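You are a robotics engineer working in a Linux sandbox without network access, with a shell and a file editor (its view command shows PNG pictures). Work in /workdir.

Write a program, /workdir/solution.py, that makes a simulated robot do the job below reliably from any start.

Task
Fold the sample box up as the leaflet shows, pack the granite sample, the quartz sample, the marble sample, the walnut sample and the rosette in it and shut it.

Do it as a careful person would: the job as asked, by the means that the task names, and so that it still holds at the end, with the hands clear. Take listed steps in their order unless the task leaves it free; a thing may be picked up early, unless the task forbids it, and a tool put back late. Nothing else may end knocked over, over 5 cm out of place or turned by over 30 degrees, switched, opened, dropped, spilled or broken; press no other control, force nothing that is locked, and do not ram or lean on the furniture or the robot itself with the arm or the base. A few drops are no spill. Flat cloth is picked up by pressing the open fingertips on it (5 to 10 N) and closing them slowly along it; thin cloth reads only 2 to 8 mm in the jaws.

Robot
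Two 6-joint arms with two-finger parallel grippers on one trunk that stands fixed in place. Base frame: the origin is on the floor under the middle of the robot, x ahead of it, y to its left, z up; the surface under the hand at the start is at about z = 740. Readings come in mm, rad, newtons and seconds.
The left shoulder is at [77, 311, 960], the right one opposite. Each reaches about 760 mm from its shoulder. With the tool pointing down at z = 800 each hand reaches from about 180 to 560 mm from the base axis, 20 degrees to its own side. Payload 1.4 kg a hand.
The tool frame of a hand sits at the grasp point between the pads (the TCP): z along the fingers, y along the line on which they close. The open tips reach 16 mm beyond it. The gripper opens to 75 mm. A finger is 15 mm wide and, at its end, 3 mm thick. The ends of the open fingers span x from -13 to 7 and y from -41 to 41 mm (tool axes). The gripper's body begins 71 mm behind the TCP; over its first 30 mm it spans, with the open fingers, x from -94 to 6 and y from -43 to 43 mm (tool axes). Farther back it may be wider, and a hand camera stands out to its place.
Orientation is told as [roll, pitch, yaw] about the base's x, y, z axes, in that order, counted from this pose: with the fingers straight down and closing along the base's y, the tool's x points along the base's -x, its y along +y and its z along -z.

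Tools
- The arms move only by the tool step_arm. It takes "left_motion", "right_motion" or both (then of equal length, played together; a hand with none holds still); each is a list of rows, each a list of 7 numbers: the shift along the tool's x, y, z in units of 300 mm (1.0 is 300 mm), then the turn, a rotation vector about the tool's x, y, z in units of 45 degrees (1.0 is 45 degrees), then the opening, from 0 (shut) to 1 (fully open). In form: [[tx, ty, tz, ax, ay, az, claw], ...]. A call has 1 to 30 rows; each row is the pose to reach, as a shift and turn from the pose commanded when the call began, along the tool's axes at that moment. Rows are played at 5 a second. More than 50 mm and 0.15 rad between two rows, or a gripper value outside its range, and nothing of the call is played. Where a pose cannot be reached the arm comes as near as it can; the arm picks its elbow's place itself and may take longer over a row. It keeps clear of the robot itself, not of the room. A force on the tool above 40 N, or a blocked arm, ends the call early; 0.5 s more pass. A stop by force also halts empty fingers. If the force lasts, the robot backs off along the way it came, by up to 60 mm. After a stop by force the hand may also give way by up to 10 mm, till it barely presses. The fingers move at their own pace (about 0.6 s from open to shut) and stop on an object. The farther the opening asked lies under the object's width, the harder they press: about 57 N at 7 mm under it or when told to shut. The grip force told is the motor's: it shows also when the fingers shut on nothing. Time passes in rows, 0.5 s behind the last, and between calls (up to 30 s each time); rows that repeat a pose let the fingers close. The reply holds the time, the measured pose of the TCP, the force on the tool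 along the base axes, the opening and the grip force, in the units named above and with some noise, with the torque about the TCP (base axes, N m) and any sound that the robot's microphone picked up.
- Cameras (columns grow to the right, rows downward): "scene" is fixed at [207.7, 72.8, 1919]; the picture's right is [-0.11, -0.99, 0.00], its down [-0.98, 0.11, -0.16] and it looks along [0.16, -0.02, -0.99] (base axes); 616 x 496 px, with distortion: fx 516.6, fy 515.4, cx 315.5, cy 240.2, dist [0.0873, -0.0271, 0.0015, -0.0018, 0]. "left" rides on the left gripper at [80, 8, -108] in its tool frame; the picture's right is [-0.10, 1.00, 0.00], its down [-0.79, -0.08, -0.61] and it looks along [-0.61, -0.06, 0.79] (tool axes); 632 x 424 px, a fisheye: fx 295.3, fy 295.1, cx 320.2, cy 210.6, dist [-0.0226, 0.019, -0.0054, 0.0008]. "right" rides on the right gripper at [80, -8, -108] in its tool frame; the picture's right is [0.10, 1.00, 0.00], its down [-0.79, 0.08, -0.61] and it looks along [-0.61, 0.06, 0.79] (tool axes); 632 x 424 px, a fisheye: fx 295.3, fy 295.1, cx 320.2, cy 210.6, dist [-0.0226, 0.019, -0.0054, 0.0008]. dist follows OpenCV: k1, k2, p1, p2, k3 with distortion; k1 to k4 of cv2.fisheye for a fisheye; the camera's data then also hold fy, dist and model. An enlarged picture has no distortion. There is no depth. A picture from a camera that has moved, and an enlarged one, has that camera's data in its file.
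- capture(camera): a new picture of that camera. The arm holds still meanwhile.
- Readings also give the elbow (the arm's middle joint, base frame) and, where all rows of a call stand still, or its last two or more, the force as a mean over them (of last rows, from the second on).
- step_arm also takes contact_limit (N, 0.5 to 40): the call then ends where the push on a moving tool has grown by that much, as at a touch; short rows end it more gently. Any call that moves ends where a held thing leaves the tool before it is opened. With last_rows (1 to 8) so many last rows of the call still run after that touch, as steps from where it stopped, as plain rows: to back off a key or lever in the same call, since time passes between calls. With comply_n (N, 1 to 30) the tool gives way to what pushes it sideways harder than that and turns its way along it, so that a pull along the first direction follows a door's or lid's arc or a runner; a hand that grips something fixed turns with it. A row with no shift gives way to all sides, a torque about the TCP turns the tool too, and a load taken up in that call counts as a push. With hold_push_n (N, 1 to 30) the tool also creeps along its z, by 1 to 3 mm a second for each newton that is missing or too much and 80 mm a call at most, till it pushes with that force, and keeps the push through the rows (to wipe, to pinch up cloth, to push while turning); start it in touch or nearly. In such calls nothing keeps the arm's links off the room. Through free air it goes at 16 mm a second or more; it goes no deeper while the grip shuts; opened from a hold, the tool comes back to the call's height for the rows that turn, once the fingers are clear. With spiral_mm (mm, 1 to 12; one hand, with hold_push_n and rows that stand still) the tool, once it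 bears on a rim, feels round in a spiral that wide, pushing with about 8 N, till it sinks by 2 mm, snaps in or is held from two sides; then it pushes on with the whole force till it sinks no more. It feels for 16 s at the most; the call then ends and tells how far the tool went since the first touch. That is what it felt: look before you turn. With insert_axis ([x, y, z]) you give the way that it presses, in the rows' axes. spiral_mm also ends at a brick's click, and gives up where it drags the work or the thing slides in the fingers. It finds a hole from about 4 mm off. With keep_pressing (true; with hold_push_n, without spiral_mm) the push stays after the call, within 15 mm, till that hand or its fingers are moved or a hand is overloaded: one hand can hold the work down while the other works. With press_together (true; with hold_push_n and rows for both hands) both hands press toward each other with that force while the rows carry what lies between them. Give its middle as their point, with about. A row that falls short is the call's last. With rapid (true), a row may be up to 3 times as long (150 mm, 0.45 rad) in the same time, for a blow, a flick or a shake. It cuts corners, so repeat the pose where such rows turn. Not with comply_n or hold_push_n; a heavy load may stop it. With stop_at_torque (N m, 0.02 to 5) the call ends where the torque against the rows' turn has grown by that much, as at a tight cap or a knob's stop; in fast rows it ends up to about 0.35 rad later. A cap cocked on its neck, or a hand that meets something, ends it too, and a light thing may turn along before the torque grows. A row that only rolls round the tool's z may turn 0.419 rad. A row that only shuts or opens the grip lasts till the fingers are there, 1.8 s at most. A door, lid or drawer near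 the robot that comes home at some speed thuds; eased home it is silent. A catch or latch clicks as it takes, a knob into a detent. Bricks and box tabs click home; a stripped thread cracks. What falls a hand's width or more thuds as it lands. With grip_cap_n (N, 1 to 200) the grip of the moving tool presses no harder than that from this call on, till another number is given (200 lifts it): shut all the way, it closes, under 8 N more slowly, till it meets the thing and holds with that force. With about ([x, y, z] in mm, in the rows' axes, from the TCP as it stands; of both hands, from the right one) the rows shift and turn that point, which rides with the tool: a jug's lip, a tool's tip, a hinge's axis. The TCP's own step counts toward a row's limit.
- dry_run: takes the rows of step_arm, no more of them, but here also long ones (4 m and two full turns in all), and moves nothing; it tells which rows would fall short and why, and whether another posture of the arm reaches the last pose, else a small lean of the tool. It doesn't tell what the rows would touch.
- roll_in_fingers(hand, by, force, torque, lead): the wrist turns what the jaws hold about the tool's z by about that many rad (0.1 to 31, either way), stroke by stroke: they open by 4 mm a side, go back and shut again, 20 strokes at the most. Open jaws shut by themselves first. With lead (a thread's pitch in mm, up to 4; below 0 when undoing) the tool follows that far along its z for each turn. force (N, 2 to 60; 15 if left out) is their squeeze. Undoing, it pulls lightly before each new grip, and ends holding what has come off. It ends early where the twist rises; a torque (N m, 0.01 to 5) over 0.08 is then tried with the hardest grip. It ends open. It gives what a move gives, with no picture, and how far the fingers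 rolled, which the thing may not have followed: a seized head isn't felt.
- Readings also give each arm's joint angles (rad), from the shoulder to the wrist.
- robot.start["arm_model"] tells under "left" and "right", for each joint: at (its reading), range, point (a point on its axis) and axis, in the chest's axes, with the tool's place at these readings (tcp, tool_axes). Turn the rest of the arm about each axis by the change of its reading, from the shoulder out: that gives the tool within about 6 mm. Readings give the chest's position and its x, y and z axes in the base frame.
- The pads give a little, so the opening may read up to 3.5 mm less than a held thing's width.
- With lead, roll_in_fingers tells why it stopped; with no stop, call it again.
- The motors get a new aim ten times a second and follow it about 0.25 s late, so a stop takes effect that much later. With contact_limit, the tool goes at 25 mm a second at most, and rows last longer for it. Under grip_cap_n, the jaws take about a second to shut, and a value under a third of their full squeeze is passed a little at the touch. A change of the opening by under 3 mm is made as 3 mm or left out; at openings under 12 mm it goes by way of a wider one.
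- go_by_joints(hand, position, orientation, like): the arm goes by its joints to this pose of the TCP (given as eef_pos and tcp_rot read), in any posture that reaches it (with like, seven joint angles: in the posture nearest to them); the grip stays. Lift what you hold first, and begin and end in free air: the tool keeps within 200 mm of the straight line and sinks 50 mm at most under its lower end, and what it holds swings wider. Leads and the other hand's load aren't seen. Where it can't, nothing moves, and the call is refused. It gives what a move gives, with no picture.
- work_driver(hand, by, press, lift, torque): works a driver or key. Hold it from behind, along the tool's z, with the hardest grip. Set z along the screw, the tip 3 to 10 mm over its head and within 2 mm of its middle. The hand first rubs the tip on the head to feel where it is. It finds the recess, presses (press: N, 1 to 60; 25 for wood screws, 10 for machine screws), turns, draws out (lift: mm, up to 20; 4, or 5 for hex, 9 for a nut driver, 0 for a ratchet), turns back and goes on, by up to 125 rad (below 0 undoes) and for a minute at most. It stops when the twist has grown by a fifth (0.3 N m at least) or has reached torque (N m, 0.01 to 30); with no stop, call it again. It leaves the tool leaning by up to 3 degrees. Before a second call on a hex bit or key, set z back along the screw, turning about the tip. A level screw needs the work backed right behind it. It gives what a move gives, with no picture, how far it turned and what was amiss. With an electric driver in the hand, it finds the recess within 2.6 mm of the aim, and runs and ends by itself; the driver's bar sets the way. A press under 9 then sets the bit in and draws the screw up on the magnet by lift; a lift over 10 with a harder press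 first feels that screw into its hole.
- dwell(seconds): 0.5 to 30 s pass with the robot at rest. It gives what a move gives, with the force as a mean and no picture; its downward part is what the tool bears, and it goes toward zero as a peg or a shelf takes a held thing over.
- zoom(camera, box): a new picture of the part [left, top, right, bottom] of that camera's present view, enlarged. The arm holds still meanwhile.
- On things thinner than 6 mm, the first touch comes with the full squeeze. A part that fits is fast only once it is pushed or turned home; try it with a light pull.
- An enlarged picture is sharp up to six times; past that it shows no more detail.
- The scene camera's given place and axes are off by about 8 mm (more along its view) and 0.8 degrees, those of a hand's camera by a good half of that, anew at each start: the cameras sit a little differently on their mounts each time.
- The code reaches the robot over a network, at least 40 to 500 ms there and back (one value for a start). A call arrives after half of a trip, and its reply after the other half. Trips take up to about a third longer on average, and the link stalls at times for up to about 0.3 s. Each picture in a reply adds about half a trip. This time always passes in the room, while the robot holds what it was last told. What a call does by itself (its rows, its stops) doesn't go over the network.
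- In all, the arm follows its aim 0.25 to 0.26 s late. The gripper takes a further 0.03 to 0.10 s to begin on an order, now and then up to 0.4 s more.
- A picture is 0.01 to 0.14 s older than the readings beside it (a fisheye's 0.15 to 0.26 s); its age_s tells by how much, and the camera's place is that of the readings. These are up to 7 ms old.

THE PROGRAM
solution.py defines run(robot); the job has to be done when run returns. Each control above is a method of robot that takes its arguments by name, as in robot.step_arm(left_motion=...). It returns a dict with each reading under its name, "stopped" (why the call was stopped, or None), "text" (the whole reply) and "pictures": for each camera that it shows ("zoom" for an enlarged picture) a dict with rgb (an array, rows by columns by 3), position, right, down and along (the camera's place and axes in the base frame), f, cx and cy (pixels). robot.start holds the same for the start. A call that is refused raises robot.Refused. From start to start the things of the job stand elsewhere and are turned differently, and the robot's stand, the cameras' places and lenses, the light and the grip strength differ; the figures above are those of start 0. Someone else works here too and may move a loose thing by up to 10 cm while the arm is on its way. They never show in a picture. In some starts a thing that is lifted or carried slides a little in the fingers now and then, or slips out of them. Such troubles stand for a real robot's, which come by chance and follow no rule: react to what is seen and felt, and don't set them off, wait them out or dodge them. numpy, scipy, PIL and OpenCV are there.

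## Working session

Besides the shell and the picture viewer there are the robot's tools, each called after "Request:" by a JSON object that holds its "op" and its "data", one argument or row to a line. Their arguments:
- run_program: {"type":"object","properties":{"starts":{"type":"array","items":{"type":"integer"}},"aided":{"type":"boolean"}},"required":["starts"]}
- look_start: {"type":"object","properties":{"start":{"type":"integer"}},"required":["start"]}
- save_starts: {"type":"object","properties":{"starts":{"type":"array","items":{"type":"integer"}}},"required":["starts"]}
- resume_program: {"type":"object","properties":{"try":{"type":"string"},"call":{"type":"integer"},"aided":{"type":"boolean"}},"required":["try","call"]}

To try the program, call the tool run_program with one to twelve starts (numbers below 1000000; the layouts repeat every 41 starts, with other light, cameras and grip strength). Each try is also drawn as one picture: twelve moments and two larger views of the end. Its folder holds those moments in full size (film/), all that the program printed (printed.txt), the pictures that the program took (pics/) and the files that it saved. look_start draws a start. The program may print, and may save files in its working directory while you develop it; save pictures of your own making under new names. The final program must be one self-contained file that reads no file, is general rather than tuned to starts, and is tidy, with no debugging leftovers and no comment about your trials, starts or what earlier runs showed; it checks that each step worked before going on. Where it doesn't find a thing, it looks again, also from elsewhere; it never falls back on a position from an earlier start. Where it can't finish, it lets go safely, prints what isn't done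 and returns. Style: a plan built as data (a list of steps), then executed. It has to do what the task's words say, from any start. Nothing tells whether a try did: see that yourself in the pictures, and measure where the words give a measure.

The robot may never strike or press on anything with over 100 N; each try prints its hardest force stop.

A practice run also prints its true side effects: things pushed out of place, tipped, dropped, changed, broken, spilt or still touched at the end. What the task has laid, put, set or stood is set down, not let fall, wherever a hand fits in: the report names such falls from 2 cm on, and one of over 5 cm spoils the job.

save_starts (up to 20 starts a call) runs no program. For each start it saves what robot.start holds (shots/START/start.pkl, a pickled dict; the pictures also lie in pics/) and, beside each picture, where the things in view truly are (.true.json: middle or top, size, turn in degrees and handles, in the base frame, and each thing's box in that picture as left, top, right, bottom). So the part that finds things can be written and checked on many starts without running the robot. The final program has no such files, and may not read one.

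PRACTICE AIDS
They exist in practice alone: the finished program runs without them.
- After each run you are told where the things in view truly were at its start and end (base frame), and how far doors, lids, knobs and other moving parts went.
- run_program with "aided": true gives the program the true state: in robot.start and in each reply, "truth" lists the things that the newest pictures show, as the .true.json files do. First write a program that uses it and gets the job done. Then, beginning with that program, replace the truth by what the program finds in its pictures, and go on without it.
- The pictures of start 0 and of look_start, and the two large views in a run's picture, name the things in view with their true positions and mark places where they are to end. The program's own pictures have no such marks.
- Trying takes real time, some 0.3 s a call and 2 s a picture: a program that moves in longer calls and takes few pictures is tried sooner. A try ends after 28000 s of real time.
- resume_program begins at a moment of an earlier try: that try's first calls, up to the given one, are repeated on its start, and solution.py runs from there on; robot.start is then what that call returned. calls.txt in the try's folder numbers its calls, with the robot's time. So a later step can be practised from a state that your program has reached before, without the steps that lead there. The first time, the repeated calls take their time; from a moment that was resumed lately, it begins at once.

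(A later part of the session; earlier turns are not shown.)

```bash
cd /workdir && ls -la . src exp old old/src2 | head -150
```

```text
.:
total 144
drwxr-xr-x 11 agent agent  4096 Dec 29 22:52 .
drwxr-xr-x 22 root  root   4096 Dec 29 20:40 ..
-rw-r--r--  1 agent agent   608 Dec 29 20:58 blank.py
-rw-r--r--  1 agent agent  2496 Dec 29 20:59 cal.py
drwxr-xr-x  2 agent agent  4096 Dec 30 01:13 exp
-rw-r--r--  1 agent agent  3253 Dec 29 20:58 fit.py
-rw-r--r--  1 agent agent  1736 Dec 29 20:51 kin.py
-rwxr-xr-x  1 agent agent   104 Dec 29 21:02 mk.sh
-rw-r--r--  1 agent agent   704 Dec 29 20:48 montage.py
drwxr-xr-x  4 agent agent  4096 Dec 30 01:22 old
drwxr-xr-x  2 agent agent  4096 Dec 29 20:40 pics
drwxr-xr-x 53 agent agent  4096 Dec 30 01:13 runs
drwxr-xr-x 43 agent agent  4096 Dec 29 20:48 shots
-rw-r--r--  1 agent agent   862 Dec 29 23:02 show.py
-rw-r--r--  1 agent agent 55641 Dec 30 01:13 solution.py
drwxr-xr-x  2 agent agent  4096 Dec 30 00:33 src
drwxr-xr-x  3 agent agent  4096 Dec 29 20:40 start0
drwxr-xr-x  2 agent agent  4096 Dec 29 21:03 state
drwxr-xr-x  2 agent agent  4096 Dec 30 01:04 tmp
-rw-r--r--  1 agent agent  1792 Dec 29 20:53 vis.py

exp:
total 124
drwxr-xr-x  2 agent agent 4096 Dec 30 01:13 .
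drwxr-xr-x 11 agent agent 4096 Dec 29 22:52 ..
-rw-r--r--  1 agent agent  745 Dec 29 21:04 e1.py
-rw-r--r--  1 agent agent  655 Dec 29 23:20 e10.py
-rw-r--r--  1 agent agent  452 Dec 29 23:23 e11.py
-rw-r--r--  1 agent agent 1030 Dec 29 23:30 e12.py
-rw-r--r--  1 agent agent 1216 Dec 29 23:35 e13.py
-rw-r--r--  1 agent agent 1278 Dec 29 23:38 e14.py
-rw-r--r--  1 agent agent 1120 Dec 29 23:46 e15.py
-rw-r--r--  1 agent agent 1745 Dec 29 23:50 e16.py
-rw-r--r--  1 agent agent 1668 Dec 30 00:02 e17.py
-rw-r--r--  1 agent agent 1954 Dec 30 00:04 e18.py
-rw-r--r--  1 agent agent  719 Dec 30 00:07 e19.py
-rw-r--r--  1 agent agent 1202 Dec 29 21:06 e2.py
-rw-r--r--  1 agent agent  941 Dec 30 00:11 e20.py
-rw-r--r--  1 agent agent 1604 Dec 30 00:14 e21.py
-rw-r--r--  1 agent agent 1271 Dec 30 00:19 e22.py
-rw-r--r--  1 agent agent  762 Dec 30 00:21 e23.py
-rw-r--r--  1 agent agent  762 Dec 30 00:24 e24.py
-rw-r--r--  1 agent agent  667 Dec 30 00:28 e25.py
-rw-r--r--  1 agent agent 1715 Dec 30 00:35 e26.py
-rw-r--r--  1 agent agent 1849 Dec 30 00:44 e27.py
-rw-r--r--  1 agent agent  413 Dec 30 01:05 e28.py
-rw-r--r--  1 agent agent  784 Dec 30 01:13 e29.py
-rw-r--r--  1 agent agent 1515 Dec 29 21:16 e3.py
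-rw-r--r--  1 agent agent 1560 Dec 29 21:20 e4.py
-rw-r--r--  1 agent agent  969 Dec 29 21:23 e5.py
-rw-r--r--  1 agent agent  306 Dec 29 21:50 e6.py
-rw-r--r--  1 agent agent  664 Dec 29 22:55 e7.py
-rw-r--r--  1 agent agent  962 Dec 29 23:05 e8.py
-rw-r--r--  1 agent agent  399 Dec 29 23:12 e9.py

old:
total 16
drwxr-xr-x  4 agent agent 4096 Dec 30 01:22 .
drwxr-xr-x 11 agent agent 4096 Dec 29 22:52 ..
drwxr-xr-x  2 agent agent 4096 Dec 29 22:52 src1
drwxr-xr-x  2 agent agent 4096 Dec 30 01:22 src2

old/src2:
total 68
drwxr-xr-x 2 agent agent  4096 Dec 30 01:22 .
drwxr-xr-x 4 agent agent  4096 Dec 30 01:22 ..
-rw-r--r-- 1 agent agent  6357 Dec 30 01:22 a_base.py
-rw-r--r-- 1 agent agent  7272 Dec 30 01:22 b_arm.py
-rw-r--r-- 1 agent agent  3381 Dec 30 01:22 c_box.py
-rw-r--r-- 1 agent agent  6652 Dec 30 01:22 d_view.py
-rw-r--r-- 1 agent agent 15552 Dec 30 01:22 dev.py
-rw-r--r-- 1 agent agent 15643 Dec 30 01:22 e_strokes.py

src:
total 72
drwxr-xr-x  2 agent agent  4096 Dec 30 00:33 .
drwxr-xr-x 11 agent agent  4096 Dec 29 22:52 ..
-rw-r--r--  1 agent agent  6501 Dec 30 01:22 a_base.py
-rw-r--r--  1 agent agent  7349 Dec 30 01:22 b_arm.py
-rw-r--r--  1 agent agent  3570 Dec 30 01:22 c_box.py
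-rw-r--r--  1 agent agent  6652 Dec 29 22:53 d_view.py
-rw-r--r--  1 agent agent 15552 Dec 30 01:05 dev.py
-rw-r--r--  1 agent agent 18681 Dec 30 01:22 e_strokes.py
```

```bash
cd /workdir && cat src/a_base.py src/b_arm.py
```

```text
import numpy as np
import cv2
from scipy import ndimage
from scipy.optimize import least_squares
from scipy.spatial.transform import Rotation

HANDS = ("left", "right")
OTHER = {"left": "right", "right": "left"}
TABLE_Z = 740.0
UP = np.array([0.0, 0.0, 1.0])
TOOL_DOWN = np.diag([-1.0, 1.0, -1.0])


class Trouble(Exception):
    """A step did not work."""


# ---------------------------------------------------------------- geometry

def vec(*v):
    return np.array(v, float)


def unit(v):
    v = np.asarray(v, float)
    return v / np.linalg.norm(v, axis=-1, keepdims=True)


def norm(v):
    return np.linalg.norm(v, axis=-1)


def sin(deg):
    return np.sin(np.radians(deg))


def cos(deg):
    return np.cos(np.radians(deg))


def wrap(deg, period=360.0):
    return (deg + period / 2) % period - period / 2


def rot(v):
    """Rotation matrix of a rotation vector."""
    return cv2.Rodrigues(np.asarray(v, float))[0]


def log_rot(R):
    return Rotation.from_matrix(R).as_rotvec()


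def about(axis, deg):
    """Rotation matrices about a unit axis, for one angle or an array of them."""
    K = np.cross(np.eye(3), axis)
    deg = np.asarray(deg, float)[..., None, None]
    return np.eye(3) + sin(deg) * K + (1 - cos(deg)) * (K @ K)


def rx(deg):
    return about((1, 0, 0), deg)


def ry(deg):
    return about((0, 1, 0), deg)


def rz(deg):
    return about((0, 0, 1), deg)


class Pose:
    """A place and a set of axes, or an array of them. `a @ b` chains poses, `a @ points` maps points."""

    def __init__(self, p=(0, 0, 0), R=None):
        self.p = np.array(p, float)
        self.R = np.eye(3) if R is None else np.array(R, float)

    @staticmethod
    def stack(poses):
        return Pose([a.p for a in poses], [a.R for a in poses])

    def __getitem__(self, index):
        return Pose(self.p[index], self.R[index])

    def __matmul__(self, other):
        if isinstance(other, Pose):
            return Pose(self @ other.p, self.R @ other.R)
        if self.R.ndim == 2:
            return np.asarray(other, float) @ self.R.T + self.p
        return np.einsum("...ij,...j->...i", self.R, np.asarray(other, float)) + self.p

    def spread(self, points):
        """All points mapped by each pose."""
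        return points @ np.swapaxes(self.R, -1, -2) + self.p[..., None, :]

    def inv(self):
        back = np.swapaxes(self.R, -1, -2)
        return Pose(-np.einsum("...ij,...j->...i", back, self.p), back)

    def shifted(self, d):
        return Pose(self.p + d, self.R)

    def towards(self, other, t):
        return Pose(self.p + t * (other.p - self.p), rot(t * log_rot(other.R @ self.R.T)) @ self.R)

    def yaw(self):
        return np.degrees(np.arctan2(self.R[..., 1, 0], self.R[..., 0, 0]))


def turn_about(point, R):
    point = np.asarray(point, float)
    return Pose(point - R @ point, R)


def on_table(x, y, yaw):
    return Pose(np.stack([x, y, np.full_like(x, TABLE_Z, float)], -1), rz(yaw))


def nudge(pose, x):
    return pose @ Pose(x[:3], rot(x[3:6]))


# -------------------------------------------------------------- kinematics
# Joints, in degrees and alike for both arms: azimuth, shoulder, elbow, wrist pitch, wrist swing, roll.

SHOULDER = {"left": vec(60, 300, 960), "right": vec(60, -300, 960)}
SHOULDER_OUT, UPPER_ARM, FOREARM, WRIST_LINK = 20.0, 264.0, np.hypot(245, 60), 74.0
FOREARM_KINK = np.degrees(np.arctan2(60, 245))
WRIST_TO_TCP = vec(44, 0, 166.3)
LOWEST = vec(-145, -88, FOREARM_KINK + 12, -88, -88, -118)
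HIGHEST = vec(145, 118, 175, 88, 88, 118)
LINK_MASS = vec(1.47, 0.98, 0.47, 0.40, 0.70)


def arm_points(hand, q):
    """The shoulder, the elbow and the two joints of the wrist."""
    pitch = np.cumsum(q[..., 1:4], -1) - (0, FOREARM_KINK, 0)
    links = vec(UPPER_ARM, FOREARM, WRIST_LINK)
    start = np.zeros_like(q[..., :1])
    out = SHOULDER_OUT + np.concatenate([start, np.cumsum(links * sin(pitch), -1)], -1)
    high = np.concatenate([start, np.cumsum(links * cos(pitch), -1)], -1)
    return SHOULDER[hand] + np.stack([out * cos(q[..., :1]), out * sin(q[..., :1]), high], -1)


def tool_at(hand, q):
    R = rz(q[..., 0]) @ ry(q[..., 1:4].sum(-1)) @ rx(q[..., 4]) @ rz(q[..., 5])
    return Pose(arm_points(hand, q)[..., 3, :] + R @ WRIST_TO_TCP, R)


def joints_for(hand, pose):
    """The joints for a pose; where it is too far, the elbow comes out below its range."""
    w = pose.p - pose.R @ WRIST_TO_TCP - SHOULDER[hand]
    azimuth = np.degrees(np.arctan2(w[..., 1], w[..., 0]))
    R = rz(-azimuth) @ pose.R
    swing = -np.degrees(np.arcsin(np.clip(R[..., 1, 2], -1, 1)))
    pitch = np.degrees(np.arctan2(R[..., 0, 2], R[..., 2, 2])) % 360
    across = R[..., 0, :] * cos(pitch)[..., None] - R[..., 2, :] * sin(pitch)[..., None]
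    roll = np.degrees(np.arctan2(-across[..., 1], across[..., 0]))
    out = norm(w[..., :2]) - SHOULDER_OUT - WRIST_LINK * sin(pitch)
    high = w[..., 2] - WRIST_LINK * cos(pitch)
    c = (out ** 2 + high ** 2 - UPPER_ARM ** 2 - FOREARM ** 2) / (2 * UPPER_ARM * FOREARM)
    bend = np.degrees(np.arccos(np.clip(c, -1, 1)))
    shoulder = np.degrees(np.arctan2(out, high) - np.arctan2(FOREARM * sin(bend), UPPER_ARM + FOREARM * cos(bend)))
    elbow = bend + FOREARM_KINK
    return np.stack([azimuth, shoulder, elbow - 60 * np.maximum(c - 1, 0), pitch - shoulder - elbow, swing, roll], -1)


def joint_room(q):
    """How far (degrees) the nearest joint is from the end of its range."""
    return np.minimum(q - LOWEST, HIGHEST - q).min(-1)


def joint_axes(hand, q):
    """A point on each joint's axis, and the axis."""
    points, R = arm_points(hand, q), rz(q[..., 0]) @ ry(q[..., 1:4].sum(-1))
    points = points[..., [0, 0, 1, 2, 3, 3], :]
    points[..., 0, :] = SHOULDER[hand]
    level = R[..., 1]
    return points, np.stack([UP + 0 * level, level, level, level, R[..., 0], (R @ rx(q[..., 4]))[..., 2]], -2)


def joint_torques(hand, q, wrench):
    """What the joints bear (N m) of a force (N) and torque (N mm) at the TCP."""
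    points, axes = joint_axes(hand, q)
    lever = tool_at(hand, q).p[..., None, :] - points
    return (axes * (np.cross(lever, wrench[..., None, :3]) + wrench[..., None, 3:])).sum(-1) / 1000


def weight_torques(hand, q):
    points, axes = joint_axes(hand, q)
    middles = np.r_[(points[1:5] + points[2:6]) / 2, [tool_at(hand, q) @ (-40, 0, -90)]]
    pull = np.outer(LINK_MASS, -9.81e-3 * UP)
    return np.array([0.0] + [axes[i] @ np.cross(middles[i - 1:] - points[i], pull[i - 1:]).sum(0) for i in range(1, 6)])


# ------------------------------------------------------------------ motion

FRICTION_LAG = vec(0.17, 0.36, 0.23, 0.17, 0.23, 0.17)    # degrees that a joint trails its aim
GIVE = np.degrees(1 / vec(80, 80, 80, 10, 10, 10))        # degrees per N m that a joint yields
SAG = vec(0, 0.035, 0.04, 0.35, 0.1, 0)                   # the same for what the readings don't show
OPEN = 75.0
TIP = vec(0, 0, 16)
NO_PUSH = np.zeros(6)


def camera_pose(picture):
    R = np.c_[picture["right"], picture["down"], picture["along"]]
    return Pose(picture["position"], Rotation.from_matrix(R).as_matrix())


class Arm:
    """One arm. Poses are true ones: the readings corrected by the calibration."""

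    def __init__(self, name, start):
        self.name = name
        self.offset = np.zeros(6)
        self.read(start)
        self.mount_told = self.told.inv() @ camera_pose(start["pictures"][name])
        self.mount = self.mount_told
        self.gap, self.in_doubt = OPEN, False
        self.aim_at_reading()

    def read(self, reply):
        n = self.name
        self.told = Pose(reply[n + "_eef_pos"], Rotation.from_euler("xyz", reply[n + "_tcp_rot"]).as_matrix() @ TOOL_DOWN)
        self.q = joints_for(n, self.told)
        self.width, self.grip = reply[n + "_gripper_width"], reply[n + "_grip_force"]
        self.force = np.array(reply[n + "_wrist_force"])

    def aim_at_reading(self):
        self.aim, self.q_goal, self.lead, self.push = self.told, self.q, np.zeros(6), NO_PUSH

    def recover_aim(self):
        """At rest in free air: where the arm is well off its goal after a stop, so is the commanded pose."""
        off = tool_at(self.name, self.q_goal).inv() @ self.told
        if norm(off.p) > 3.5 or norm(log_rot(off.R)) > 0.025:
            self.aim = self.aim @ off
        self.in_doubt = False

    def bend(self, q):
        return self.offset + SAG * weight_torques(self.name, q)

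    def pose_at(self, q):
        return tool_at(self.name, q + self.bend(q))

    @property
    def pose(self):
        return self.pose_at(self.q)

    @property
    def goal(self):
        return self.pose_at(self.q_goal)

    def solve(self, goal):
        """The joint readings at which the tool truly has this pose."""
        q = joints_for(self.name, goal)
        return q - self.bend(q)

    def next_aim(self, goal, push):
        """The pose to command so that the tool gets to `goal` and exerts the wrench `push`."""
        q = self.solve(goal)
        self.lead = np.clip(self.lead + 3 * (q - self.q_goal), -FRICTION_LAG, FRICTION_LAG)
        self.q_goal, self.push = q, push
        q = q + self.lead + GIVE * joint_torques(self.name, q, push)
        return tool_at(self.name, np.clip(q, LOWEST + 0.2, HIGHEST - 0.2))


class To:
    """A waypoint: pose, opening (mm) and loads; what is left out stays as it was.

    A load is a force (N) that the tool is to exert and the point of the tool where it does so."""

    def __init__(self, pose=None, gap=None, loads=None, speed=150.0, rows=1):
        self.pose, self.gap, self.loads, self.speed, self.rows = pose, gap, loads, speed, rows

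    def placed(self, frame):
        return To(self.pose and frame @ self.pose, self.gap,
                  self.loads and [(frame.R @ force, point) for force, point in self.loads], self.speed, self.rows)

    def wrench(self, pose):
        return sum((np.r_[force, np.cross(pose.R @ point, force)] for force, point in self.loads), NO_PUSH)


class Body:
    """Both arms and the cameras."""

    def __init__(self, robot):
        self.robot = robot
        self.arms = {h: Arm(h, robot.start) for h in HANDS}
        self.heard = ""

    def take(self, reply):
        self.heard += str(reply.get("heard") or "")
        for arm in self.arms.values():
            arm.read(reply)
        return reply

    def wait(self, seconds):
        self.take(self.robot.dwell(seconds=seconds))

    @staticmethod
    def rows_of(arm, way):
        pose, gap, push, rows = arm.goal, arm.gap, arm.push, []
        for to in way:
            end = to.pose or pose
            end_gap = gap if to.gap is None else float(np.clip(to.gap, 0, OPEN))
            end_push = push if to.loads is None else to.wrench(end)
            travel = max(norm(end.p - pose.p), norm((end_push - push)[:3]) * 2.5)
            turn = norm(log_rot(end.R @ pose.R.T))
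            n = int(np.ceil(max(to.rows, travel / (to.speed / 5), turn / (to.speed / 1500)) - 1e-6))
            for t in np.arange(1, n + 1) / n:
                rows.append((pose.towards(end, t), gap + t * (end_gap - gap), push + t * (end_push - push)))
            pose, gap, push = end, end_gap, end_push
        return rows

    def move(self, ways, frame=None, **options):
        """Plays waypoints, {hand: [waypoint, ...]}, given in `frame`; returns why it was stopped, or None."""
        rows = {h: self.rows_of(self.arms[h], [to.placed(frame) if frame else to for to in way]) for h, way in ways.items()}
        longest = vec(47, 0.14) * (3 if options.get("rapid") else 1)
        aims = [{h: (self.arms[h].aim, self.arms[h].gap) for h in rows}]
        for i in range(max(len(r) for r in rows.values())):
            last, new = aims[-1], {}
            for h, r in rows.items():
                pose, gap, push = r[min(i, len(r) - 1)]
                new[h] = (self.arms[h].next_aim(pose, push), gap)
            steps = [last[h][0].inv() @ new[h][0] for h in rows]
            n = int(max((vec(norm(d.p), norm(log_rot(d.R))) / longest).max() for d in steps)) + 1
            aims += [{h: (last[h][0].towards(new[h][0], k / n), new[h][1]) for h in rows} for k in range(1, n + 1)]
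        for first in range(1, len(aims), 30):
            motion = {}
            for h in rows:
                arm = self.arms[h]
                origin, motion[h + "_motion"] = arm.aim.inv(), []
                for arm.aim, arm.gap in (row[h] for row in aims[first:first + 30]):
                    d = origin @ arm.aim
                    motion[h + "_motion"].append([*(d.p / 300), *(log_rot(d.R) / (np.pi / 4)), arm.gap / OPEN])
            reply = self.take(self.robot.step_arm(**motion, **options))
            for h in rows:
                self.arms[h].in_doubt |= bool(reply["stopped"]) or any("out of reach" in key for key in reply)
                if reply["stopped"]:
                    self.arms[h].aim_at_reading()
            if reply["stopped"]:
                return reply["stopped"]
        return None

    def swing(self, hand, stops, gap=None):
        """Waypoints that take the arm by its joints through the joint angles `stops`."""
        arm, way = self.arms[hand], []
        q = arm.q_goal
        for end in np.clip(stops, LOWEST + 1, HIGHEST - 1):
            poses = tool_at(hand, q + np.outer(np.linspace(0, 1, 9), end - q))
            turn = sum(norm(log_rot(b @ a.T)) for a, b in zip(poses.R, poses.R[1:]))
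            n = int(np.ceil(max(norm(np.diff(poses.p, axis=0)).sum() / 70, turn / 0.26)))
            way += [To(arm.pose_at(q + (end - q) * k / n), gap, [], speed=1000) for k in range(1, n + 1)]
            q = end
        return way

    def look(self, hand):
        """A picture of a hand's camera, placed by the calibration."""
        arm = self.arms[hand]
        return View(self.robot.capture(camera=hand)["pictures"][hand], arm.pose @ arm.mount)
```

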